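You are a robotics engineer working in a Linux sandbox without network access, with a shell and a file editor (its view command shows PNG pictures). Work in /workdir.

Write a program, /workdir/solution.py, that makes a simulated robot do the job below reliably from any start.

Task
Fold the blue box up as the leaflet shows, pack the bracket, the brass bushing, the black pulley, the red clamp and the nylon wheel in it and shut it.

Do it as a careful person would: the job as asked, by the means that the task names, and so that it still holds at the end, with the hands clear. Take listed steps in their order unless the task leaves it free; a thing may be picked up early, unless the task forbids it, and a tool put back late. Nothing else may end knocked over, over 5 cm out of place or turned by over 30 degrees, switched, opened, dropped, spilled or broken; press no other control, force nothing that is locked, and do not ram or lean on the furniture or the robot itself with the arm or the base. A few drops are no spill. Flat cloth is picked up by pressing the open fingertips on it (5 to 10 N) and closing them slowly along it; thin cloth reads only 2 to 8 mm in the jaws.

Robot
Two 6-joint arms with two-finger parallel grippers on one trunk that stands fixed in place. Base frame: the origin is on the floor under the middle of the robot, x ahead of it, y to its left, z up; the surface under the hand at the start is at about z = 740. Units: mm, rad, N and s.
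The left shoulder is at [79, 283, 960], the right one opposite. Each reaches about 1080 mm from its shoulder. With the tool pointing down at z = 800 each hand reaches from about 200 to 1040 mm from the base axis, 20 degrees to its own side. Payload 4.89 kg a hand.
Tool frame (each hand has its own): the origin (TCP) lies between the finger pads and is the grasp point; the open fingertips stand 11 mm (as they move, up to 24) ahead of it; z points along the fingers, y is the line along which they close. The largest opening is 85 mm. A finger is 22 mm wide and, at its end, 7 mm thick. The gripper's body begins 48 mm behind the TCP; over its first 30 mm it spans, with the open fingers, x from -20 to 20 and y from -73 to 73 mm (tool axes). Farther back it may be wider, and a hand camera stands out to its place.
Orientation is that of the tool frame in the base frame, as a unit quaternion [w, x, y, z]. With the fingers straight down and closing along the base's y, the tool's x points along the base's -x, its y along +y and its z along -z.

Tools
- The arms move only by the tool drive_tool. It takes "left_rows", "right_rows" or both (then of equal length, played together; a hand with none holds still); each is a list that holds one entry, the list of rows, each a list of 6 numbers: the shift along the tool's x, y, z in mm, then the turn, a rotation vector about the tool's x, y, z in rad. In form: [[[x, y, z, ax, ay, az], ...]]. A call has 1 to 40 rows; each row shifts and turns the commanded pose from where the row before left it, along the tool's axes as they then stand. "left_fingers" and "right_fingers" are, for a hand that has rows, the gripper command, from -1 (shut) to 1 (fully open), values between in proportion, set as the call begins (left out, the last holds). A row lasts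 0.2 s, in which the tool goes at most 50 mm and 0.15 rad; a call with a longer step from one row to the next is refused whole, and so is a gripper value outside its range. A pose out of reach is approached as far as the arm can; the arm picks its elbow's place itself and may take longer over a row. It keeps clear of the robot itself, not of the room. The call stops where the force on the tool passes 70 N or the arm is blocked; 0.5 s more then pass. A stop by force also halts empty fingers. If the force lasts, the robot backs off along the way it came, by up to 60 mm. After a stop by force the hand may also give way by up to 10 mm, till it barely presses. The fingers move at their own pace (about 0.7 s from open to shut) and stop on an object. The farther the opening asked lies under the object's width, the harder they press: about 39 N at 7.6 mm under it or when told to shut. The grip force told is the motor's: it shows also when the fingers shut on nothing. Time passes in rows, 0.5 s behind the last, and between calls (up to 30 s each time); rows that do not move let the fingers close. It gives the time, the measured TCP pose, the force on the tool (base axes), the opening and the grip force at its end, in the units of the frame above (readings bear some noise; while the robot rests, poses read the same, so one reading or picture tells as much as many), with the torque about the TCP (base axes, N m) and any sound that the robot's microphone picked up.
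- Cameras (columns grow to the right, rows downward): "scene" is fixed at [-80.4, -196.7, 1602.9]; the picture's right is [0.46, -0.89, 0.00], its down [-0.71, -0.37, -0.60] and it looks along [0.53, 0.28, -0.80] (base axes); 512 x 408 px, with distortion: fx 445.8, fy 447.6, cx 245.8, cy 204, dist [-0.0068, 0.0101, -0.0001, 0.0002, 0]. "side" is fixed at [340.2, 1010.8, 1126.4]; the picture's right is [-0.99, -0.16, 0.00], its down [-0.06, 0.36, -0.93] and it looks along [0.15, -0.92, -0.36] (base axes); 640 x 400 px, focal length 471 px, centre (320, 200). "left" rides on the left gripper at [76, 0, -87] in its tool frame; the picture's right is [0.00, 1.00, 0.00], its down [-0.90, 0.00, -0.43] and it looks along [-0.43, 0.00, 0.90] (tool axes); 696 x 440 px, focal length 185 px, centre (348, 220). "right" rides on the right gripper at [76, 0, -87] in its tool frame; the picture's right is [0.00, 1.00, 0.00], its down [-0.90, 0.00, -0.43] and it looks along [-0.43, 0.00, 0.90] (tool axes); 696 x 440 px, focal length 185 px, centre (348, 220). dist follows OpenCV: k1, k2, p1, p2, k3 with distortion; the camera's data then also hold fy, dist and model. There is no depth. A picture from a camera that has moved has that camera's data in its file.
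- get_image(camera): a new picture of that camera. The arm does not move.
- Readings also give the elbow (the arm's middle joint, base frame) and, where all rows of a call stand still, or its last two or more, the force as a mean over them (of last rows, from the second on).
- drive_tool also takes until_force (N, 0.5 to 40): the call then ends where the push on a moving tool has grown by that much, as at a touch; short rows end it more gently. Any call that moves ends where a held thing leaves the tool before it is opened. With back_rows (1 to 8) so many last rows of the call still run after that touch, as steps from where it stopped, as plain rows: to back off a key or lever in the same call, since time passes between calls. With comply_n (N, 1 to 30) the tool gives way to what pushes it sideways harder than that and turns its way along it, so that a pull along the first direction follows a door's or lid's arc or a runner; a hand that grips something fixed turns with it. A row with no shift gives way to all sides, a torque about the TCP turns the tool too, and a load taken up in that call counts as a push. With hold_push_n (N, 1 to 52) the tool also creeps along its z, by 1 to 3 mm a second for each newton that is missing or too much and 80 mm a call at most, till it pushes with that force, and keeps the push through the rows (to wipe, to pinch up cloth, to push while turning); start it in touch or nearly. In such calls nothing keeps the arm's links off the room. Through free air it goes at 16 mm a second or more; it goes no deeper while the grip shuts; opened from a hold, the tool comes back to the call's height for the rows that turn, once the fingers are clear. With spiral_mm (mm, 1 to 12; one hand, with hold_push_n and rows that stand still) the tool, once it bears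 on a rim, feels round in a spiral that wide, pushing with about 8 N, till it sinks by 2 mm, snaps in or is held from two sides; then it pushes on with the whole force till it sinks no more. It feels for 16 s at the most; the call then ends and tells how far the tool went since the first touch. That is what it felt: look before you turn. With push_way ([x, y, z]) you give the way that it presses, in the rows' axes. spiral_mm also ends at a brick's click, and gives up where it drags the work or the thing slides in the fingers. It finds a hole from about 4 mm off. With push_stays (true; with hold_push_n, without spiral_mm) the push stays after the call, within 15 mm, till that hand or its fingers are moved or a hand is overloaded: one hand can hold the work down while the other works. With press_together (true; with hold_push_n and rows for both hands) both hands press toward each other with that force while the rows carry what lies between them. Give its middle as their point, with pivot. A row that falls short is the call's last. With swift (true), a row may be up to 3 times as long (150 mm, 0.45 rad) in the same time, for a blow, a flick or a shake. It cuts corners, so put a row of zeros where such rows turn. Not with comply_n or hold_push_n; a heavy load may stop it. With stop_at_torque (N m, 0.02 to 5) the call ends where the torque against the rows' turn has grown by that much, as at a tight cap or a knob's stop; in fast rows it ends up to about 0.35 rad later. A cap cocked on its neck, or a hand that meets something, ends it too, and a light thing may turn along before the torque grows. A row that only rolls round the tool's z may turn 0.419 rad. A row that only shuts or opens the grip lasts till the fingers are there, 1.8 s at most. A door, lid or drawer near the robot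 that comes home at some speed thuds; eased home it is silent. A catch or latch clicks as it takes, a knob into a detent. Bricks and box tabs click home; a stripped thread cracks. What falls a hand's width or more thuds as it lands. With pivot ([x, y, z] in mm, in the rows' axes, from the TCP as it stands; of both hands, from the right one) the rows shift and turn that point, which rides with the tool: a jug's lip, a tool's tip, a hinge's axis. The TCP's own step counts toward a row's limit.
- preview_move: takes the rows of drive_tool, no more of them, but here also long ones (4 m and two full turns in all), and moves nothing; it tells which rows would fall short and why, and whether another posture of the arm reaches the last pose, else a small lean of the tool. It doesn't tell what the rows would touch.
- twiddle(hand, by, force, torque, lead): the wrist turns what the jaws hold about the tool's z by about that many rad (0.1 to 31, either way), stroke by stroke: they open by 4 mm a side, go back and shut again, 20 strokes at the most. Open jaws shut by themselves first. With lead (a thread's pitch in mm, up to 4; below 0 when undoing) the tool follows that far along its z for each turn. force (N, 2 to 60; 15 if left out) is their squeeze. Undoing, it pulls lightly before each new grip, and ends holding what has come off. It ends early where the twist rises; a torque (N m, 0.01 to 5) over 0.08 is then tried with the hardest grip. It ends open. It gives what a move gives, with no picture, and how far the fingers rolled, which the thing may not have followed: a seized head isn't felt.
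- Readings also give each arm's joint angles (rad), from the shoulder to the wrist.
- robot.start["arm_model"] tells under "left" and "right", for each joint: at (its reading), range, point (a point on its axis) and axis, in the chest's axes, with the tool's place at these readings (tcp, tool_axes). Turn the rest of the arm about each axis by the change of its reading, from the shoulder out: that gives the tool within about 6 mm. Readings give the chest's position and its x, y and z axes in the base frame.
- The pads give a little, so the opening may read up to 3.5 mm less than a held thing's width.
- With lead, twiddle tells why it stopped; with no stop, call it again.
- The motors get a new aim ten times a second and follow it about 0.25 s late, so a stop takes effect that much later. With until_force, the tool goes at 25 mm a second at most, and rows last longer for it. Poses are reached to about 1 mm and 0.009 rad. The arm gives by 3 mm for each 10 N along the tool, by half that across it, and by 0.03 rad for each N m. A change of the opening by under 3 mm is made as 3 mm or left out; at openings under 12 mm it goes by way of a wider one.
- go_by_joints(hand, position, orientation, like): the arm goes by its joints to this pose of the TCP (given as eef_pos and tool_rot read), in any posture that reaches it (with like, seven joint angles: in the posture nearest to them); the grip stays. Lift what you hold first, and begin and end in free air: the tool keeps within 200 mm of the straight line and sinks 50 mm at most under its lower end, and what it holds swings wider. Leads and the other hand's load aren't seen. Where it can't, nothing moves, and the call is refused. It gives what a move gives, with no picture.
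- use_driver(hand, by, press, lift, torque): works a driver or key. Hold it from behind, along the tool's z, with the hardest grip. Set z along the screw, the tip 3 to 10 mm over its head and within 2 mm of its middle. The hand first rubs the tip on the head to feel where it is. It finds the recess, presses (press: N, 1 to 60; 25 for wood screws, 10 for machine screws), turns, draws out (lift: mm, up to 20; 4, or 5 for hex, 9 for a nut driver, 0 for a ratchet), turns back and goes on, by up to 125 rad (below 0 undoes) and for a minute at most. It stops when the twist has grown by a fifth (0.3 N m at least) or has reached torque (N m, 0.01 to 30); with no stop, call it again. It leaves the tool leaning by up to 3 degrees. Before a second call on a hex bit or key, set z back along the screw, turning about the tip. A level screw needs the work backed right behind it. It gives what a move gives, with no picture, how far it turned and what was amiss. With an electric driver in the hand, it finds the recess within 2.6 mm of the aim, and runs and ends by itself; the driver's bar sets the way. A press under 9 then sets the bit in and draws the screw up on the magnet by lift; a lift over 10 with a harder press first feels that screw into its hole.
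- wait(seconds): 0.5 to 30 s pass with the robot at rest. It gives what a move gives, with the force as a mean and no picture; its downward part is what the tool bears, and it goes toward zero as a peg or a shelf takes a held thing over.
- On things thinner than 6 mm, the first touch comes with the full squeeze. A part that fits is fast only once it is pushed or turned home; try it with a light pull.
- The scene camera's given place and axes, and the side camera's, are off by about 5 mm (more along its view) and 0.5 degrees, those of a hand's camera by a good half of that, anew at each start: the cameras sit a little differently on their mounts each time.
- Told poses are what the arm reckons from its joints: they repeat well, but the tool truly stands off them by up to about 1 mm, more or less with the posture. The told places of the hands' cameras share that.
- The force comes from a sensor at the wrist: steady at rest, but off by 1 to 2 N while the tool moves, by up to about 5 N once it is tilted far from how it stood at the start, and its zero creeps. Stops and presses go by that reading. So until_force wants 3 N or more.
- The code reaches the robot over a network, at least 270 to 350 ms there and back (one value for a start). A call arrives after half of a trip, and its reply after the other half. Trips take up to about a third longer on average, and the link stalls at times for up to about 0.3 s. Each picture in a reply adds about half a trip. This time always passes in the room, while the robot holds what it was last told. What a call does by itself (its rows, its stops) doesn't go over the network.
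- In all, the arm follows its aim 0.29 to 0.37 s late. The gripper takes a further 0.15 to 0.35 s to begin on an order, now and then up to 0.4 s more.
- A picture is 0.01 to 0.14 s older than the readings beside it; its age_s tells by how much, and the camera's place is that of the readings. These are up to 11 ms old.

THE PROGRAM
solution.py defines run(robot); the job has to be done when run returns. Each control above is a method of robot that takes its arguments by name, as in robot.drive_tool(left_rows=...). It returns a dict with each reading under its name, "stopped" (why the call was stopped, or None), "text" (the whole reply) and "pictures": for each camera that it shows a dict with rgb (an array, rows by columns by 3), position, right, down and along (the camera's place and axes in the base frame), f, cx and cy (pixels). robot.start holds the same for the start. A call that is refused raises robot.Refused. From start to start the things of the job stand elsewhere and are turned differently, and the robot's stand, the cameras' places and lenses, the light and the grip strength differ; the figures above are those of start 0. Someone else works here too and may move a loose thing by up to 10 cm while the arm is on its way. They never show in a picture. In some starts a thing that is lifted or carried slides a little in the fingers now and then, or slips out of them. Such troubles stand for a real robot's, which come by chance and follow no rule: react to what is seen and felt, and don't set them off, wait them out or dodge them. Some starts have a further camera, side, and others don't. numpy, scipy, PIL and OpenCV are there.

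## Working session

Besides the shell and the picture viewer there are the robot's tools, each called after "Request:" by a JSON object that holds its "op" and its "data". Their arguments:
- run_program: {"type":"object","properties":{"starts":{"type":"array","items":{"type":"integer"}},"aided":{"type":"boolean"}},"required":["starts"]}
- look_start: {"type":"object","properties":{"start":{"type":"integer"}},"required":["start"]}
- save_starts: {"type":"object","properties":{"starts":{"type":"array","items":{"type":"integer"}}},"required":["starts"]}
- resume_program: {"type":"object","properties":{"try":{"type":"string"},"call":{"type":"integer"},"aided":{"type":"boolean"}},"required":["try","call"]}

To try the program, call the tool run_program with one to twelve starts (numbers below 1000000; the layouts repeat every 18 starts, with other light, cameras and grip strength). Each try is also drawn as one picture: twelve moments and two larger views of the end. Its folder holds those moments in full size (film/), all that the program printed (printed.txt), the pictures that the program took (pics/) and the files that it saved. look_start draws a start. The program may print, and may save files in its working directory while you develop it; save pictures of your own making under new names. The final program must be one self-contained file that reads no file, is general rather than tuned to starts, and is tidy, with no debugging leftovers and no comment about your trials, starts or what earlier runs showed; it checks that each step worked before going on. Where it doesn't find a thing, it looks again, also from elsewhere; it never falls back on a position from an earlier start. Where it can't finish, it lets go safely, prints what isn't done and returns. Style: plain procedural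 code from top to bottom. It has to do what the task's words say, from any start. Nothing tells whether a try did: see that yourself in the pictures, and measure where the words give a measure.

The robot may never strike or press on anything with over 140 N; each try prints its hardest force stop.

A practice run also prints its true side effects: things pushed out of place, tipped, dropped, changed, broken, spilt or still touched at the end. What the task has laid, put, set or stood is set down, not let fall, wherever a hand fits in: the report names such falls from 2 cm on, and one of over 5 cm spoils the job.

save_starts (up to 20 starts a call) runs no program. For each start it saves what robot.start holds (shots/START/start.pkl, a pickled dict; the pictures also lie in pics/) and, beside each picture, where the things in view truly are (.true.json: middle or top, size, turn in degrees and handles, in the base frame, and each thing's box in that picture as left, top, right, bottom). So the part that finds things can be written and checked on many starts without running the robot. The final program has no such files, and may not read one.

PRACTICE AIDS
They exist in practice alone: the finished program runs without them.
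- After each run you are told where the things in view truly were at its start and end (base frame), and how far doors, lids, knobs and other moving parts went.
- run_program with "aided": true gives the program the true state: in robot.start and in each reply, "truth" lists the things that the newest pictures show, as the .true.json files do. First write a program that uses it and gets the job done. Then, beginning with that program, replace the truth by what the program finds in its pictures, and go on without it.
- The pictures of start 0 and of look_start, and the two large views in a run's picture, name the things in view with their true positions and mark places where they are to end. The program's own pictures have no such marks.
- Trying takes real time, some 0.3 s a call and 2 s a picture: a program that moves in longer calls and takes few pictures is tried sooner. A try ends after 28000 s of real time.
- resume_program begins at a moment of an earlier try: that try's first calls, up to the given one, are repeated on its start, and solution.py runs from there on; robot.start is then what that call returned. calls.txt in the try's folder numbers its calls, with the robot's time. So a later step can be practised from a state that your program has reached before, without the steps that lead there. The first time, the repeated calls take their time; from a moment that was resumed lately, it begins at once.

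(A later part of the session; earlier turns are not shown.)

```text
truly, parts that move: blue box right back ear turns from 90 (shut) to 0 (open) degrees: 0 at the start, -39 to 0.1 on the way, -18.3 at the end; blue box right lid wing turns from 90 (shut) to 0 (open) degrees: 0 at the start, 0 to 0.2 on the way, 0.1 at the end; blue box left front ear turns from 90 (shut) to 0 (open) degrees: -0 at the start, -52.6 to 149.7 on the way, 87 at the end; blue box back wall turns from 90 (shut) to 0 (open) degrees: -0 at the start, -0.6 to 0.3 on the way, 0.1 at the end; blue box lid turns from 90 (shut) to 0 (open) degrees: 0 at the start, -0.3 to 0.1 on the way, -0.2 at the end; blue box right side turns from 90 (shut) to 0 (open) degrees: 0 at the start, 0 to 149.3 on the way, 89 at the end; blue box left side turns from 90 (shut) to 0 (open) degrees: 0 at the start, 0 to 152.9 on the way, 91.4 at the end; blue box lid flap turns from 90 (shut) to 0 (open) degrees: 0 at the start, 0 to 0.1 on the way, 0.1 at the end
While turning in the front ears: stopped in row 4 (right hand): the force on the tool passed its limit at 72 N (the readings are from after the stop); the commanded pose is now the measured one
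While turning in the front ears: stopped in row 5 (right hand): the force on the tool passed its limit at 70 N (the readings are from after the stop); the commanded pose is now the measured one
While turning in the front ears: a front ear still sticks out
While turning in the front ears: a front ear still sticks out
Not done: turning in the front ears, locking the front wall, turning in the back ears, raising the back wall, folding the left wing, folding the right wing, folding the flap, standing the tray on the table, packing the brass bushing, packing the black pulley, packing the nylon wheel, packing the red clamp, packing the bracket, shutting the lid

start 203: the program ran to its end; ended at 1145 s after 425 calls; force stops 0; side effects: none; picture: runs/072_start203/film.png
truly, at the start (base frame, mm): blue box middle [419.0, 66.0, 741.0], turned -21.0 degrees; bracket middle [596.0, -117.0, 749.0], turned -3.0 degrees; blue box inside top [420.0, 68.0, 743.0], turned -21.0 degrees; brass bushing middle [340.0, -178.0, 750.0], turned 9.0 degrees; black pulley middle [590.0, -31.0, 749.0], turned 64.0 degrees; red clamp middle [502.0, -207.0, 749.0], turned 112.0 degrees; nylon wheel middle [509.0, -341.0, 750.0], turned 2.0 degrees; blue box right back ear middle [567.0, 128.0, 741.0], turned to 0.0 degrees (shut 90.0, open 0.0); blue box right side middle [528.0, 24.0, 741.0], turned to 0.0 degrees (shut 90.0, open 0.0); blue box back wall middle [459.0, 170.0, 741.0], turned to -0.0 degrees (shut 90.0, open 0.0); box leaflet middle [790.0, 138.0, 873.0], turned -100.0 degrees; blue box right lid wing middle [598.0, 234.0, 741.0], turned to 0.0 degrees (shut 90.0, open 0.0); blue box lid middle [498.0, 269.0, 741.0], turned to 0.0 degrees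 (shut 90.0, open 0.0); blue box right front ear middle [487.0, -81.0, 741.0], turned to -0.0 degrees (shut 90.0, open 0.0); blue box front wall middle [379.0, -38.0, 741.0], turned to -0.0 degrees (shut 90.0, open 0.0); blue box left back ear middle [351.0, 211.0, 741.0], turned to 0.0 degrees (shut 90.0, open 0.0)
truly, at the end (base frame, mm): blue box middle [424.0, 78.0, 741.0], turned -27.0 degrees; bracket middle [441.0, 110.0, 752.0], turned -27.0 degrees; blue box inside top [425.0, 80.0, 743.0], turned -27.0 degrees; brass bushing middle [391.0, 136.0, 753.0], turned 12.0 degrees; black pulley middle [382.0, 72.0, 752.0], turned 67.0 degrees; red clamp middle [493.0, 85.0, 752.0], turned 153.0 degrees; nylon wheel middle [446.0, 40.0, 753.0], turned 5.0 degrees; black thumb nut middle [520.0, 528.0, 754.0], turned -90.0 degrees; bronze half nut middle [568.0, 528.0, 761.0], turned -90.0 degrees; black thumb nut middle [520.0, 588.0, 754.0], turned -90.0 degrees; bronze half nut middle [568.0, 588.0, 761.0], turned -90.0 degrees; green work shirt middle [585.0, -644.0, 781.0], its own corners (two of the hem, then the upper outer ends) [[449.0, -600.0, 742.0], [585.0, -626.0, 741.0], [499.0, -721.0, 743.0], [515.0, -565.0, 741.0]], the middle of its top edge [724.0, -653.0, 749.0], 13% lying open; wing lock screw middle [568.0, 648.0, 766.0], turned -90.0 degrees; brass thumb nut middle [520.0, 648.0, 754.0], turned -90.0 degrees; short lead screw middle [618.0, 618.0, 763.0], turned 180.0 degrees; long lead screw middle [664.0, 618.0, 763.0], turned 180.0 degrees
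truly, parts that move: blue box right back ear turns from 90 (shut) to 0 (open) degrees: 0 at the start, -27.9 to 159.5 on the way, 90.6 at the end; blue box right side turns from 90 (shut) to 0 (open) degrees: 0 at the start, 0 to 146.8 on the way, 90.5 at the end; blue box back wall turns from 90 (shut) to 0 (open) degrees: -0 at the start, -0.1 to 90.6 on the way, 87.5 at the end; blue box right lid wing turns from 90 (shut) to 0 (open) degrees: 0 at the start, 0 to 158.9 on the way, 94 at the end; blue box lid turns from 90 (shut) to 0 (open) degrees: 0 at the start, -1.4 to 92.6 on the way, 92.6 at the end; blue box right front ear turns from 90 (shut) to 0 (open) degrees: -0 at the start, -27.9 to 152.8 on the way, 89.6 at the end; blue box front wall turns from 90 (shut) to 0 (open) degrees: -0 at the start, -2.8 to 90.9 on the way, 89.4 at the end; blue box left back ear turns from 90 (shut) to 0 (open) degrees: 0 at the start, -52.7 to 160.2 on the way, 91 at the end
While turning in the front ears: a front ear still sticks out
While turning in the front ears: a front ear still sticks out
The box is folded, packed and shut.

start 204: the program ran to its end; ended at 1074 s after 398 calls; force stops 0; side effects: none; picture: runs/072_start204/film.png
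truly, at the start (base frame, mm): blue box middle [592.0, 297.0, 741.0], turned -29.0 degrees; bracket middle [428.0, 19.0, 749.0], turned -138.0 degrees; blue box inside top [593.0, 299.0, 743.0], turned -29.0 degrees; brass bushing middle [506.0, 100.0, 750.0], turned 101.0 degrees; black pulley middle [530.0, -81.0, 749.0], turned -20.0 degrees; red clamp middle [652.0, -77.0, 749.0], turned 10.0 degrees; nylon wheel middle [731.0, 44.0, 750.0], turned -142.0 degrees; blue box left back ear middle [545.0, 451.0, 741.0], turned to 0.0 degrees (shut 90.0, open 0.0); blue box left side middle [491.0, 354.0, 741.0], turned to 0.0 degrees (shut 90.0, open 0.0); blue box back wall middle [646.0, 395.0, 741.0], turned to -0.0 degrees (shut 90.0, open 0.0); blue box left lid wing middle [607.0, 542.0, 741.0], turned to 0.0 degrees (shut 90.0, open 0.0); blue box lid middle [698.0, 487.0, 741.0], turned to 0.0 degrees (shut 90.0, open 0.0); blue box left front ear middle [436.0, 256.0, 741.0], turned to -0.0 degrees (shut 90.0, open 0.0); blue box front wall middle [538.0, 200.0, 741.0], turned to -0.0 degrees (shut 90.0, open 0.0); blue box right back ear middle [747.0, 338.0, 741.0], turned to 0.0 degrees (shut 90.0, open 0.0); blue box right side middle [693.0, 241.0, 741.0], turned to 0.0 degrees (shut 90.0, open 0.0)
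truly, at the end (base frame, mm): blue box middle [534.0, 132.0, 741.0], turned -26.0 degrees; bracket middle [550.0, 163.0, 752.0], turned 155.0 degrees; blue box inside top [534.0, 133.0, 743.0], turned -26.0 degrees; brass bushing middle [497.0, 187.0, 753.0], turned 106.0 degrees; black pulley middle [492.0, 124.0, 752.0], turned -12.0 degrees; red clamp middle [600.0, 139.0, 752.0], turned -25.0 degrees; nylon wheel middle [556.0, 93.0, 753.0], turned -137.0 degrees; green work shirt middle [685.0, -444.0, 781.0], its own corners (two of the hem, then the upper outer ends) [[549.0, -400.0, 742.0], [685.0, -426.0, 741.0], [599.0, -521.0, 743.0], [615.0, -365.0, 741.0]], the middle of its top edge [824.0, -453.0, 749.0], 13% lying open; blue box left back ear middle [512.0, 234.0, 766.0], turned to 90.9 degrees (shut 90.0, open 0.0); black thumb nut middle [620.0, 728.0, 754.0], turned -90.0 degrees; bronze half nut middle [668.0, 728.0, 761.0], turned -90.0 degrees; blue box back wall middle [572.0, 211.0, 766.0], turned to 87.6 degrees (shut 90.0, open 0.0)
truly, parts that move: blue box left back ear turns from 90 (shut) to 0 (open) degrees: 0 at the start, -46.1 to 158.7 on the way, 90.9 at the end; blue box left side turns from 90 (shut) to 0 (open) degrees: 0 at the start, 0 to 151 on the way, 90.3 at the end; blue box back wall turns from 90 (shut) to 0 (open) degrees: -0 at the start, -0.1 to 90.6 on the way, 87.6 at the end; blue box left lid wing turns from 90 (shut) to 0 (open) degrees: 0 at the start, 0 to 157.5 on the way, 93.1 at the end; blue box lid turns from 90 (shut) to 0 (open) degrees: 0 at the start, -1.9 to 92.9 on the way, 92.9 at the end; blue box left front ear turns from 90 (shut) to 0 (open) degrees: -0 at the start, -46.2 to 149.3 on the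 way, 89.6 at the end; blue box front wall turns from 90 (shut) to 0 (open) degrees: -0 at the start, -0 to 90.8 on the way, 89.4 at the end; blue box right back ear turns from 90 (shut) to 0 (open) degrees: 0 at the start, -31.3 to 160.7 on the way, 91.5 at the end
The box is folded, packed and shut.

start 205: the program ran to its end; ended at 573 s after 203 calls; force stops 4, the hardest at 75 N; side effects: none; picture: runs/072_start205/film.png
truly, at the start (base frame, mm): blue box middle [488.0, 173.0, 741.0], turned 0.0 degrees; bracket middle [604.0, -251.0, 749.0], turned -141.0 degrees; blue box inside top [488.0, 175.0, 743.0], turned 0.0 degrees; brass bushing middle [520.0, -115.0, 750.0], turned -24.0 degrees; black pulley middle [683.0, 27.0, 749.0], turned -100.0 degrees; red clamp middle [420.0, -113.0, 749.0], turned -100.0 degrees; nylon wheel middle [623.0, -101.0, 750.0], turned -8.0 degrees; box leaflet middle [837.0, 302.0, 873.0], turned -86.0 degrees; blue box right back ear middle [604.0, 284.0, 741.0], turned to 0.0 degrees (shut 90.0, open 0.0); blue box right lid wing middle [594.0, 394.0, 741.0], turned to 0.0 degrees (shut 90.0, open 0.0); blue box back wall middle [488.0, 285.0, 741.0], turned to -0.0 degrees (shut 90.0, open 0.0); blue box right side middle [604.0, 173.0, 741.0], turned to 0.0 degrees (shut 90.0, open 0.0); blue box lid middle [488.0, 391.0, 741.0], turned to 0.0 degrees (shut 90.0, open 0.0); blue box lid flap middle [489.0, 492.0, 741.0], turned to 0.0 degrees (shut 90.0, open 0.0); blue box inner wall middle [487.0, 7.0, 741.0], turned to -0.0 degrees (shut 90.0, open 0.0); blue box left back ear middle [372.0, 284.0, 741.0], turned to 0.0 degrees (shut 90.0, open 0.0)
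truly, at the end (base frame, mm): blue box middle [527.0, 148.0, 741.0], turned -4.0 degrees; bracket middle [604.0, -251.0, 749.0], turned -141.0 degrees; blue box inside top [527.0, 150.0, 743.0], turned -4.0 degrees; brass bushing middle [520.0, -115.0, 750.0], turned -24.0 degrees; black pulley middle [720.0, -8.0, 749.0], turned -101.0 degrees; red clamp middle [420.0, -113.0, 749.0], turned -100.0 degrees; nylon wheel middle [623.0, -101.0, 750.0], turned -8.0 degrees; blue box lid flap middle [546.0, 466.0, 742.0], turned to 0.1 degrees (shut 90.0, open 0.0); green work shirt middle [685.0, -544.0, 781.0], its own corners (two of the hem, then the upper outer ends) [[549.0, -500.0, 742.0], [685.0, -526.0, 741.0], [599.0, -621.0, 743.0], [615.0, -465.0, 741.0]], the middle of its top edge [824.0, -553.0, 749.0], 13% lying open; blue box left lid wing middle [434.0, 374.0, 742.0], turned to 0.2 degrees (shut 90.0, open 0.0); blue box lid middle [540.0, 365.0, 742.0], turned to -0.0 degrees (shut 90.0, open 0.0); black thumb nut middle [620.0, 628.0, 754.0], turned -90.0 degrees; bronze half nut middle [668.0, 628.0, 761.0], turned -90.0 degrees; black thumb nut middle [620.0, 688.0, 754.0], turned -90.0 degrees; blue box left back ear middle [425.0, 261.0, 764.0], turned to -30.8 degrees (shut 90.0, open 0.0); blue box right lid wing middle [646.0, 361.0, 742.0], turned to 0.1 degrees (shut 90.0, open 0.0)
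truly, parts that move: blue box right back ear turns from 90 (shut) to 0 (open) degrees: 0 at the start, -47.3 to 0.1 on the way, -23.4 at the end; blue box right lid wing turns from 90 (shut) to 0 (open) degrees: 0 at the start, 0 to 0.2 on the way, 0.1 at the end; blue box back wall turns from 90 (shut) to 0 (open) degrees: -0 at the start, -0.3 to 0.2 on the way, 0 at the end; blue box right side turns from 90 (shut) to 0 (open) degrees: 0 at the start, 0 to 151.4 on the way, 90.3 at the end; blue box lid turns from 90 (shut) to 0 (open) degrees: 0 at the start, -0.2 to 0.1 on the way, -0 at the end; blue box lid flap turns from 90 (shut) to 0 (open) degrees: 0 at the start, 0 to 0.1 on the way, 0.1 at the end; blue box inner wall turns from 90 (shut) to 0 (open) degrees: -0 at the start, -0 to -0 on the way, -0 at the end; blue box left back ear turns from 90 (shut) to 0 (open) degrees: 0 at the start, -55.8 to 0 on the way, -30.8 at the end
While turning in the front ears: stopped in row 5 (right hand): the force on the tool passed its limit at 70 N (the readings are from after the stop); the commanded pose is now the measured one
While turning in the front ears: stopped in row 3 (right hand): the force on the tool passed its limit at 75 N (the readings are from after the stop); the commanded pose is now the measured one
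While turning in the front ears: stopped in row 3 (right hand): the force on the tool passed its limit at 74 N (the readings are from after the stop); the commanded pose is now the measured one
While turning in the front ears: stopped in row 5 (right hand): the force on the tool passed its limit at 70 N (the readings are from after the stop); the commanded pose is now the measured one
Not done: turning in the front ears, locking the front wall, turning in the back ears, raising the back wall, folding the left wing, folding the right wing, folding the flap, standing the tray on the table, packing the brass bushing, packing the black pulley, packing the nylon wheel, packing the red clamp, packing the bracket, shutting the lid

start 206: the program ran to its end; ended at 674 s after 256 calls; force stops 4, the hardest at 80 N; side effects: none; picture: runs/072_start206/film.png
truly, at the start (base frame, mm): blue box middle [404.0, 252.0, 741.0], turned 9.0 degrees; bracket middle [357.0, -180.0, 749.0], turned -155.0 degrees; blue box inside top [403.0, 254.0, 743.0], turned 9.0 degrees; brass bushing middle [584.0, -53.0, 750.0], turned -174.0 degrees; black pulley middle [505.0, -139.0, 749.0], turned 21.0 degrees; red clamp middle [497.0, -22.0, 749.0], turned -148.0 degrees; nylon wheel middle [389.0, -15.0, 750.0], turned -59.0 degrees; box leaflet middle [785.0, 228.0, 873.0], turned -76.0 degrees; blue box right back ear middle [501.0, 380.0, 741.0], turned to 0.0 degrees (shut 90.0, open 0.0); blue box right side middle [518.0, 270.0, 741.0], turned to 0.0 degrees (shut 90.0, open 0.0); blue box right lid wing middle [474.0, 487.0, 741.0], turned to 0.0 degrees (shut 90.0, open 0.0); green work shirt middle [535.0, -444.0, 781.0], its own corners (two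 of the hem, then the upper outer ends) [[399.0, -400.0, 742.0], [535.0, -426.0, 741.0], [449.0, -521.0, 743.0], [465.0, -365.0, 741.0]], the middle of its top edge [674.0, -453.0, 749.0], 13% lying open; blue box right front ear middle [536.0, 159.0, 741.0], turned to -0.0 degrees (shut 90.0, open 0.0); blue box back wall middle [386.0, 362.0, 741.0], turned to -0.0 degrees (shut 90.0, open 0.0); blue box inner wall middle [430.0, 88.0, 741.0], turned to -0.0 degrees (shut 90.0, open 0.0); graduated collar middle [742.0, 724.0, 783.0], turned -90.0 degrees
truly, at the end (base frame, mm): blue box middle [527.0, 49.0, 741.0], turned 9.0 degrees; bracket middle [357.0, -180.0, 749.0], turned -155.0 degrees; blue box inside top [527.0, 51.0, 743.0], turned 9.0 degrees; brass bushing middle [583.0, -221.0, 750.0], turned -165.0 degrees; black pulley middle [468.0, -212.0, 749.0], turned 22.0 degrees; red clamp middle [291.0, -125.0, 749.0], turned -170.0 degrees; nylon wheel middle [318.0, -60.0, 750.0], turned -60.0 degrees; green work shirt middle [535.0, -444.0, 781.0], its own corners (two of the hem, then the upper outer ends) [[399.0, -400.0, 742.0], [535.0, -426.0, 741.0], [449.0, -521.0, 743.0], [465.0, -365.0, 741.0]], the middle of its top edge [674.0, -453.0, 749.0], 13% lying open; blue box lid flap middle [478.0, 364.0, 742.0], turned to 0.2 degrees (shut 90.0, open 0.0); bronze half nut middle [518.0, 728.0, 761.0], turned -90.0 degrees; black thumb nut middle [470.0, 728.0, 754.0], turned -90.0 degrees; blue box lid middle [494.0, 264.0, 741.0], turned to -0.0 degrees (shut 90.0, open 0.0); blue box right lid wing middle [598.0, 283.0, 742.0], turned to 0.3 degrees (shut 90.0, open 0.0); bronze half nut middle [518.0, 788.0, 761.0], turned -90.0 degrees;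 blue box left lid wing middle [388.0, 250.0, 742.0], turned to 0.3 degrees (shut 90.0, open 0.0); black thumb nut middle [470.0, 788.0, 754.0], turned -90.0 degrees
truly, parts that move: blue box right back ear turns from 90 (shut) to 0 (open) degrees: 0 at the start, -46 to 0.2 on the way, -22.7 at the end; blue box right side turns from 90 (shut) to 0 (open) degrees: 0 at the start, 0 to 151.1 on the way, 90.1 at the end; blue box right lid wing turns from 90 (shut) to 0 (open) degrees: 0 at the start, 0 to 0.3 on the way, 0.3 at the end; blue box right front ear turns from 90 (shut) to 0 (open) degrees: -0 at the start, -46 to 155.2 on the way, 92.5 at the end; blue box back wall turns from 90 (shut) to 0 (open) degrees: -0 at the start, -0.3 to 0.3 on the way, 0 at the end; blue box inner wall turns from 90 (shut) to 0 (open) degrees: -0 at the start, -0 to 0.3 on the way, 0.2 at the end; blue box lid turns from 90 (shut) to 0 (open) degrees: 0 at the start, -0.3 to 0 on the way, -0 at the end; blue box lid flap turns from 90 (shut) to 0 (open) degrees: 0 at the start, 0 to 0.3 on the way, 0.2 at the end
While turning in the front ears: stopped in row 3 (right hand): the force on the tool passed its limit at 73 N (the readings are from after the stop); the commanded pose is now the measured one
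While turning in the front ears: stopped in row 3 (right hand): the force on the tool passed its limit at 78 N (the readings are from after the stop); the commanded pose is now the measured one
While turning in the front ears: stopped in row 3 (right hand): the force on the tool passed its limit at 80 N (the readings are from after the stop); the commanded pose is now the measured one
While turning in the front ears: stopped in row 3 (right hand): the force on the tool passed its limit at 78 N (the readings are from after the stop); the commanded pose is now the measured one
Not done: turning in the front ears, locking the front wall, turning in the back ears, raising the back wall, folding the left wing, folding the right wing, folding the flap, standing the tray on the table, packing the brass bushing, packing the black pulley, packing the nylon wheel, packing the red clamp, packing the bracket, shutting the lid

start 207: the program ran to its end; ended at 1168 s after 442 calls; force stops 0; side effects: none; picture: runs/072_start207/film.png
truly, at the start (base frame, mm): blue box middle [410.0, 106.0, 741.0], turned 0.0 degrees; bracket middle [498.0, -163.0, 749.0], turned 109.0 degrees; blue box inside top [410.0, 108.0, 743.0], turned 0.0 degrees; brass bushing middle [222.0, -127.0, 750.0], turned 120.0 degrees; black pulley middle [338.0, -347.0, 749.0], turned -83.0 degrees; red clamp middle [564.0, -247.0, 749.0], turned 65.0 degrees; nylon wheel middle [371.0, -175.0, 750.0], turned -57.0 degrees; box leaflet middle [735.0, 21.0, 873.0], turned -101.0 degrees; blue box right side middle [526.0, 107.0, 741.0], turned to 0.0 degrees (shut 90.0, open 0.0); blue box right front ear middle [527.0, -5.0, 741.0], turned to -0.0 degrees (shut 90.0,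 open 0.0); blue box right back ear middle [525.0, 218.0, 741.0], turned to 0.0 degrees (shut 90.0, open 0.0); blue box front wall middle [411.0, -5.0, 741.0], turned to -0.0 degrees (shut 90.0, open 0.0); blue box wall top middle [411.0, -33.0, 741.0], turned to -0.0 degrees (shut 90.0, open 0.0); green work shirt middle [535.0, -644.0, 781.0], its own corners (two of the hem, then the upper outer ends) [[399.0, -600.0, 742.0], [535.0, -626.0, 741.0], [449.0, -720.0, 743.0], [465.0, -565.0, 741.0]], the middle of its top edge [674.0, -653.0, 749.0], 13% lying open; blue box back wall middle [409.0, 218.0, 741.0], turned to -0.0 degrees (shut 90.0, open 0.0); blue box inner wall middle [411.0, -60.0, 741.0], turned to 0.0 degrees (shut 90.0, open 0.0)
truly, at the end (base frame, mm): blue box middle [438.0, 76.0, 741.0], turned -20.0 degrees; bracket middle [451.0, 111.0, 752.0], turned 160.0 degrees; blue box inside top [439.0, 78.0, 743.0], turned -20.0 degrees; brass bushing middle [396.0, 132.0, 753.0], turned 121.0 degrees; black pulley middle [397.0, 66.0, 752.0], turned -82.0 degrees; red clamp middle [501.0, 92.0, 752.0], turned -20.0 degrees; nylon wheel middle [464.0, 42.0, 753.0], turned -57.0 degrees; bronze half nut middle [518.0, 528.0, 761.0], turned -90.0 degrees; black thumb nut middle [470.0, 528.0, 754.0], turned -90.0 degrees; bronze half nut middle [518.0, 588.0, 761.0], turned -90.0 degrees; green work shirt middle [535.0, -644.0, 781.0], its own corners (two of the hem, then the upper outer ends) [[399.0, -600.0, 742.0], [535.0, -626.0, 741.0], [449.0, -720.0, 743.0], [465.0, -565.0, 741.0]], the middle of its top edge [674.0, -653.0, 749.0], 13% lying open; black thumb nut middle [470.0, 588.0, 754.0], turned -90.0 degrees; wing lock screw middle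 [518.0, 648.0, 766.0], turned -90.0 degrees; short lead screw middle [568.0, 618.0, 763.0], turned 180.0 degrees; brass thumb nut middle [470.0, 648.0, 754.0], turned -90.0 degrees; long lead screw middle [614.0, 618.0, 763.0], turned 180.0 degrees
truly, parts that move: blue box right side turns from 90 (shut) to 0 (open) degrees: 0 at the start, 0 to 148.5 on the way, 90.9 at the end; blue box right front ear turns from 90 (shut) to 0 (open) degrees: -0 at the start, -35.7 to 154.4 on the way, 89.6 at the end; blue box right back ear turns from 90 (shut) to 0 (open) degrees: 0 at the start, -35.6 to 159.6 on the way, 91.3 at the end; blue box front wall turns from 90 (shut) to 0 (open) degrees: -0 at the start, -0.1 to 91 on the way, 89.4 at the end; blue box wall top turns from 90 (shut) to 0 (open) degrees: -0 at the start, -0 to 98.8 on the way, 89.8 at the end; blue box back wall turns from 90 (shut) to 0 (open) degrees: -0 at the start, -0.1 to 90.6 on the way, 87.6 at the end; blue box inner wall turns from 90 (shut) to 0 (open) degrees: 0 at the start, 0 to 107.6 on the way, 89.4 at the end; blue box lid flap turns from 90 (shut) to 0 (open) degrees: 0 at the start, -1.2 to 127.1 on the way, 86.7 at the end
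While turning in the front ears: a front ear still sticks out
While turning in the front ears: a front ear still sticks out
The box is folded, packed and shut.

start 208: the program ran to its end; ended at 1011 s after 370 calls; force stops 0; side effects: none; picture: runs/072_start208/film.png
truly, at the start (base frame, mm): blue box middle [464.0, 230.0, 741.0], turned 29.0 degrees; bracket middle [423.0, -68.0, 749.0], turned -111.0 degrees; blue box inside top [464.0, 231.0, 743.0], turned 29.0 degrees; brass bushing middle [653.0, -149.0, 750.0], turned -109.0 degrees; black pulley middle [352.0, -165.0, 749.0], turned -113.0 degrees; red clamp middle [696.0, -88.0, 749.0], turned 130.0 degrees; nylon wheel middle [490.0, -217.0, 750.0], turned -98.0 degrees; green work shirt middle [635.0, -494.0, 781.0], its own corners (two of the hem, then the upper outer ends) [[499.0, -450.0, 742.0], [635.0, -476.0, 741.0], [549.0, -570.0, 743.0], [565.0, -415.0, 741.0]], the middle of its top edge [774.0, -503.0, 749.0], 13% lying open; blue box front wall middle [518.0, 133.0, 741.0], turned to -0.0 degrees (shut 90.0, open 0.0); blue box wall top middle [532.0, 108.0, 741.0], turned to -0.0 degrees (shut 90.0, open 0.0); blue box right front ear middle [620.0, 188.0, 741.0], turned to -0.0 degrees (shut 90.0, open 0.0); blue box right side middle [566.0, 286.0, 741.0], turned to 0.0 degrees (shut 90.0, open 0.0); blue box inner wall middle [545.0, 84.0, 741.0], turned to -0.0 degrees (shut 90.0, open 0.0); box leaflet middle [783.0, 259.0, 873.0], turned -82.0 degrees; blue box left front ear middle [417.0, 75.0, 741.0], turned to -0.0 degrees (shut 90.0, open 0.0); blue box left side middle [363.0, 174.0, 741.0], turned to 0.0 degrees (shut 90.0, open 0.0)
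truly, at the end (base frame, mm): blue box middle [536.0, 54.0, 741.0], turned 9.0 degrees; bracket middle [528.0, 90.0, 752.0], turned -171.0 degrees; blue box inside top [535.0, 56.0, 743.0], turned 9.0 degrees; brass bushing middle [472.0, 80.0, 753.0], turned -109.0 degrees; black pulley middle [505.0, 25.0, 752.0], turned -117.0 degrees; red clamp middle [585.0, 100.0, 752.0], turned -171.0 degrees; nylon wheel middle [575.0, 36.0, 753.0], turned -96.0 degrees; green work shirt middle [635.0, -494.0, 781.0], its own corners (two of the hem, then the upper outer ends) [[499.0, -450.0, 742.0], [635.0, -476.0, 741.0], [549.0, -570.0, 743.0], [565.0, -415.0, 741.0]], the middle of its top edge [774.0, -503.0, 749.0], 13% lying open; black thumb nut middle [570.0, 678.0, 754.0], turned -90.0 degrees; bronze half nut middle [618.0, 678.0, 761.0], turned -90.0 degrees; black thumb nut middle [570.0, 738.0, 754.0], turned -90.0 degrees; bronze half nut middle [618.0, 738.0, 761.0], turned -90.0 degrees
truly, parts that move: blue box front wall turns from 90 (shut) to 0 (open) degrees: -0 at the start, -0.1 to 91.1 on the way, 89.4 at the end; blue box wall top turns from 90 (shut) to 0 (open) degrees: -0 at the start, -0.3 to 98.6 on the way, 89.3 at the end; blue box right front ear turns from 90 (shut) to 0 (open) degrees: -0 at the start, -45.1 to 155 on the way, 89.6 at the end; blue box right side turns from 90 (shut) to 0 (open) degrees: 0 at the start, 0 to 150.8 on the way, 90.7 at the end; blue box inner wall turns from 90 (shut) to 0 (open) degrees: -0 at the start, -0 to 107.4 on the way, 89.9 at the end; blue box left front ear turns from 90 (shut) to 0 (open) degrees: -0 at the start, -44.3 to 154.8 on the way, 89.6 at the end; blue box left side turns from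 90 (shut) to 0 (open) degrees: 0 at the start, 0 to 150.6 on the way, 90.7 at the end; blue box right lid wing turns from 90 (shut) to 0 (open) degrees: 0 at the start, 0 to 161.4 on the way, 95.4 at the end
The box is folded, packed and shut.

start 209: the program ran to its end; ended at 895 s after 343 calls; force stops 0; side effects: none; picture: runs/072_start209/film.png
truly, at the start (base frame, mm): blue box middle [536.0, 22.0, 741.0], turned 4.0 degrees; bracket middle [365.0, -305.0, 749.0], turned -146.0 degrees; blue box inside top [535.0, 23.0, 743.0], turned 4.0 degrees; brass bushing middle [690.0, -301.0, 750.0], turned 30.0 degrees; black pulley middle [384.0, -219.0, 749.0], turned 117.0 degrees; red clamp middle [632.0, -262.0, 749.0], turned -92.0 degrees; nylon wheel middle [469.0, -275.0, 750.0], turned -34.0 degrees; blue box right side middle [651.0, 30.0, 741.0], turned to 0.0 degrees (shut 90.0, open 0.0); box leaflet middle [797.0, 156.0, 873.0], turned -93.0 degrees; blue box right back ear middle [643.0, 141.0, 741.0], turned to 0.0 degrees (shut 90.0, open 0.0); blue box right front ear middle [660.0, -82.0, 741.0], turned to -0.0 degrees (shut 90.0, open 0.0); blue box back wall middle [527.0, 133.0, 741.0], turned to -0.0 degrees (shut 90.0, open 0.0); blue box front wall middle [544.0, -89.0, 741.0], turned to -0.0 degrees (shut 90.0, open 0.0); blue box wall top middle [546.0, -117.0, 741.0], turned to -0.0 degrees (shut 90.0, open 0.0); blue box right lid wing middle [625.0, 249.0, 741.0], turned to 0.0 degrees (shut 90.0, open 0.0); blue box inner wall middle [548.0, -144.0, 741.0], turned to -0.0 degrees (shut 90.0, open 0.0)
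truly, at the end (base frame, mm): blue box middle [504.0, 35.0, 741.0], turned -2.0 degrees; bracket middle [504.0, 72.0, 752.0], turned 178.0 degrees; blue box inside top [504.0, 37.0, 743.0], turned -2.0 degrees; brass bushing middle [449.0, 75.0, 753.0], turned 19.0 degrees; black pulley middle [466.0, 14.0, 752.0], turned 115.0 degrees; red clamp middle [562.0, 70.0, 752.0], turned -2.0 degrees; nylon wheel middle [539.0, 11.0, 753.0], turned -37.0 degrees; black thumb nut middle [570.0, 528.0, 754.0], turned -90.0 degrees; bronze half nut middle [618.0, 528.0, 761.0], turned -90.0 degrees; black thumb nut middle [570.0, 588.0, 754.0], turned -90.0 degrees; bronze half nut middle [618.0, 588.0, 761.0], turned -90.0 degrees; green work shirt middle [635.0, -644.0, 781.0], its own corners (two of the hem, then the upper outer ends) [[499.0, -600.0, 742.0], [635.0, -626.0, 741.0], [549.0, -720.0, 743.0], [565.0, -565.0, 741.0]], the middle of its top edge [774.0, -653.0, 749.0], 13% lying open; brass thumb nut middle [570.0, 648.0, 754.0], turned -90.0 degrees; wing lock screw middle [618.0, 648.0, 766.0], turned -90.0 degrees; short lead screw middle [668.0, 618.0, 763.0], turned 180.0 degrees; long lead screw middle [714.0, 618.0, 763.0], turned 180.0 degrees
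truly, parts that move: blue box right side turns from 90 (shut) to 0 (open) degrees: 0 at the start, 0 to 151.9 on the way, 91 at the end; blue box right back ear turns from 90 (shut) to 0 (open) degrees: 0 at the start, -49.2 to 159.3 on the way, 90.9 at the end; blue box right front ear turns from 90 (shut) to 0 (open) degrees: -0 at the start, -49.3 to 155.3 on the way, 89.6 at the end; blue box back wall turns from 90 (shut) to 0 (open) degrees: -0 at the start, -0.1 to 90.6 on the way, 87.6 at the end; blue box front wall turns from 90 (shut) to 0 (open) degrees: -0 at the start, -0.1 to 90.9 on the way, 89.4 at the end; blue box wall top turns from 90 (shut) to 0 (open) degrees: -0 at the start, -0 to 98.8 on the way, 90.5 at the end; blue box right lid wing turns from 90 (shut) to 0 (open) degrees: 0 at the start, 0 to 161.3 on the way, 95.4 at the end; blue box inner wall turns from 90 (shut) to 0 (open) degrees: -0 at the start, -0 to 106.6 on the way, 88.7 at the end
The box is folded, packed and shut.

start 210: the program ran to its end; ended at 927 s after 344 calls; force stops 0; side effects: none; picture: runs/072_start210/film.png
truly, at the start (base frame, mm): blue box middle [494.0, 215.0, 741.0], turned -32.0 degrees; bracket middle [442.0, -41.0, 749.0], turned -5.0 degrees; blue box inside top [495.0, 216.0, 743.0], turned -32.0 degrees; brass bushing middle [639.0, -48.0, 750.0], turned 17.0 degrees; black pulley middle [518.0, -153.0, 749.0], turned 36.0 degrees; red clamp middle [362.0, -99.0, 749.0], turned -172.0 degrees; nylon wheel middle [643.0, 32.0, 750.0], turned 7.0 degrees; blue box back wall middle [552.0, 310.0, 741.0], turned to -0.0 degrees (shut 90.0, open 0.0); blue box left back ear middle [453.0, 370.0, 741.0], turned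 to 0.0 degrees (shut 90.0, open 0.0); blue box left side middle [395.0, 276.0, 741.0], turned to 0.0 degrees (shut 90.0, open 0.0); blue box lid middle [608.0, 400.0, 741.0], turned to 0.0 degrees (shut 90.0, open 0.0); blue box left lid wing middle [519.0, 458.0, 741.0], turned to 0.0 degrees (shut 90.0, open 0.0); blue box right back ear middle [651.0, 248.0, 741.0], turned to 0.0 degrees (shut 90.0, open 0.0); blue box right side middle [593.0, 154.0, 741.0], turned to 0.0 degrees (shut 90.0, open 0.0); blue box right lid wing middle [700.0, 347.0, 741.0], turned to 0.0 degrees (shut 90.0, open 0.0); blue box front wall middle [435.0, 120.0, 741.0], turned to -0.0 degrees (shut 90.0, open 0.0)
truly, at the end (base frame, mm): blue box middle [485.0, 160.0, 741.0], turned -17.0 degrees; bracket middle [495.0, 194.0, 752.0], turned -17.0 degrees; blue box inside top [485.0, 162.0, 743.0], turned -17.0 degrees; brass bushing middle [440.0, 211.0, 753.0], turned 20.0 degrees; black pulley middle [444.0, 148.0, 752.0], turned 39.0 degrees; red clamp middle [547.0, 179.0, 752.0], turned 164.0 degrees; nylon wheel middle [511.0, 126.0, 753.0], turned 10.0 degrees; green work shirt middle [635.0, -494.0, 781.0], its own corners (two of the hem, then the upper outer ends) [[499.0, -450.0, 742.0], [635.0, -476.0, 741.0], [549.0, -570.0, 743.0], [565.0, -415.0, 741.0]], the middle of its top edge [774.0, -503.0, 749.0], 13% lying open; black thumb nut middle [570.0, 678.0, 754.0], turned -90.0 degrees; bronze half nut middle [618.0, 678.0, 761.0], turned -90.0 degrees; blue box left back ear middle [447.0, 258.0, 766.0], turned to 90.2 degrees (shut 90.0, open 0.0); blue box back wall middle [510.0, 244.0, 766.0], turned to 87.4 degrees (shut 90.0, open 0.0); black thumb nut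 middle [570.0, 738.0, 754.0], turned -90.0 degrees; bronze half nut middle [618.0, 738.0, 761.0], turned -90.0 degrees; blue box right back ear middle [569.0, 222.0, 766.0], turned to 90.0 degrees (shut 90.0, open 0.0); blue box lid middle [487.0, 167.0, 792.0], turned to 91.5 degrees (shut 90.0, open 0.0)
truly, parts that move: blue box back wall turns from 90 (shut) to 0 (open) degrees: -0 at the start, -0 to 90.5 on the way, 87.4 at the end; blue box left back ear turns from 90 (shut) to 0 (open) degrees: 0 at the start, -51.2 to 159.4 on the way, 90.2 at the end; blue box left side turns from 90 (shut) to 0 (open) degrees: 0 at the start, 0 to 152.4 on the way, 90.4 at the end; blue box lid turns from 90 (shut) to 0 (open) degrees: 0 at the start, -1.3 to 91.5 on the way, 91.5 at the end; blue box left lid wing turns from 90 (shut) to 0 (open) degrees: 0 at the start, 0 to 157.9 on the way, 93.3 at the end; blue box right back ear turns from 90 (shut) to 0 (open) degrees: 0 at the start, -47.1 to 159.2 on the way, 90 at the end; blue box right side turns from 90 (shut) to 0 (open) degrees: 0 at the start, 0 to 151.4 on the way, 90.3 at the end; blue box right lid wing turns from 90 (shut) to 0 (open) degrees: 0 at the start, 0 to 160.7 on the way, 95.1 at the end
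The box is folded, packed and shut.

start 211: the program ran to its end; ended at 1054 s after 398 calls; force stops 0; side effects: none; picture: runs/072_start211/film.png
truly, at the start (base frame, mm): blue box middle [449.0, 175.0, 741.0], turned 14.0 degrees; bracket middle [452.0, -129.0, 749.0], turned 154.0 degrees; blue box inside top [448.0, 177.0, 743.0], turned 14.0 degrees; brass bushing middle [468.0, -199.0, 750.0], turned 43.0 degrees; black pulley middle [555.0, -49.0, 749.0], turned 86.0 degrees; red clamp middle [380.0, -75.0, 749.0], turned -17.0 degrees; nylon wheel middle [662.0, 22.0, 750.0], turned 71.0 degrees; blue box right back ear middle [535.0, 310.0, 741.0], turned to 0.0 degrees (shut 90.0, open 0.0); blue box right lid wing middle [499.0, 414.0, 741.0], turned to 0.0 degrees (shut 90.0, open 0.0); blue box right side middle [562.0, 203.0, 741.0], turned to 0.0 degrees (shut 90.0, open 0.0); blue box back wall middle [422.0, 283.0, 741.0], turned to -0.0 degrees (shut 90.0, open 0.0); blue box lid middle [397.0, 386.0, 741.0], turned to 0.0 degrees (shut 90.0, open 0.0); blue box right front ear middle [588.0, 93.0, 741.0], turned to -0.0 degrees (shut 90.0, open 0.0); blue box lid flap middle [373.0, 485.0, 741.0], turned to 0.0 degrees (shut 90.0, open 0.0); blue box left back ear middle [310.0, 255.0, 741.0], turned to 0.0 degrees (shut 90.0, open 0.0); blue box inner wall middle [488.0, 13.0, 741.0], turned to -0.0 degrees (shut 90.0, open 0.0)
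truly, at the end (base frame, mm): blue box middle [486.0, 171.0, 741.0], turned -8.0 degrees; bracket middle [490.0, 203.0, 752.0], turned 172.0 degrees; blue box inside top [486.0, 172.0, 743.0], turned -8.0 degrees; brass bushing middle [434.0, 213.0, 753.0], turned 44.0 degrees; black pulley middle [445.0, 149.0, 752.0], turned 15.0 degrees; red clamp middle [546.0, 196.0, 752.0], turned -8.0 degrees; nylon wheel middle [516.0, 140.0, 753.0], turned 72.0 degrees; green work shirt middle [635.0, -544.0, 781.0], its own corners (two of the hem, then the upper outer ends) [[499.0, -500.0, 742.0], [635.0, -526.0, 741.0], [549.0, -621.0, 743.0], [565.0, -465.0, 741.0]], the middle of its top edge [774.0, -553.0, 749.0], 13% lying open; black thumb nut middle [570.0, 628.0, 754.0], turned -90.0 degrees; bronze half nut middle [618.0, 628.0, 761.0], turned -90.0 degrees; black thumb nut middle [570.0, 688.0, 754.0], turned -90.0 degrees; bronze half nut middle [618.0, 688.0, 761.0], turned -90.0 degrees; blue box left back ear middle [435.0, 262.0, 766.0], turned to 91.2 degrees (shut 90.0, open 0.0); blue box back wall middle [499.0, 257.0, 766.0], turned to 87.6 degrees (shut 90.0, open 0.0); blue box right back ear middle [561.0, 243.0, 766.0], turned to 91.5 degrees (shut 90.0, open 0.0); brass thumb nut middle [570.0, 748.0, 754.0], turned -90.0 degrees
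truly, parts that move: blue box right back ear turns from 90 (shut) to 0 (open) degrees: 0 at the start, -43.2 to 161 on the way, 91.5 at the end; blue box right lid wing turns from 90 (shut) to 0 (open) degrees: 0 at the start, -0.1 to 161 on the way, 95.2 at the end; blue box right side turns from 90 (shut) to 0 (open) degrees: 0 at the start, 0 to 150.3 on the way, 90.3 at the end; blue box back wall turns from 90 (shut) to 0 (open) degrees: -0 at the start, -0.1 to 90.6 on the way, 87.6 at the end; blue box lid turns from 90 (shut) to 0 (open) degrees: 0 at the start, -1.3 to 93 on the way, 93 at the end; blue box right front ear turns from 90 (shut) to 0 (open) degrees: -0 at the start, -43.3 to 154.8 on the way, 89.6 at the end; blue box lid flap turns from 90 (shut) to 0 (open) degrees: 0 at the start, -1.1 to 125.8 on the way, 86.7 at the end; blue box left back ear turns from 90 (shut) to 0 (open) degrees: 0 at the start, -52.5 to 159.8 on the way, 91.2 at the end
While packing the black pulley: stopped in row 12 (right hand): the held thing left the tool; the commanded pose is now the measured one
The box is folded, packed and shut.
```

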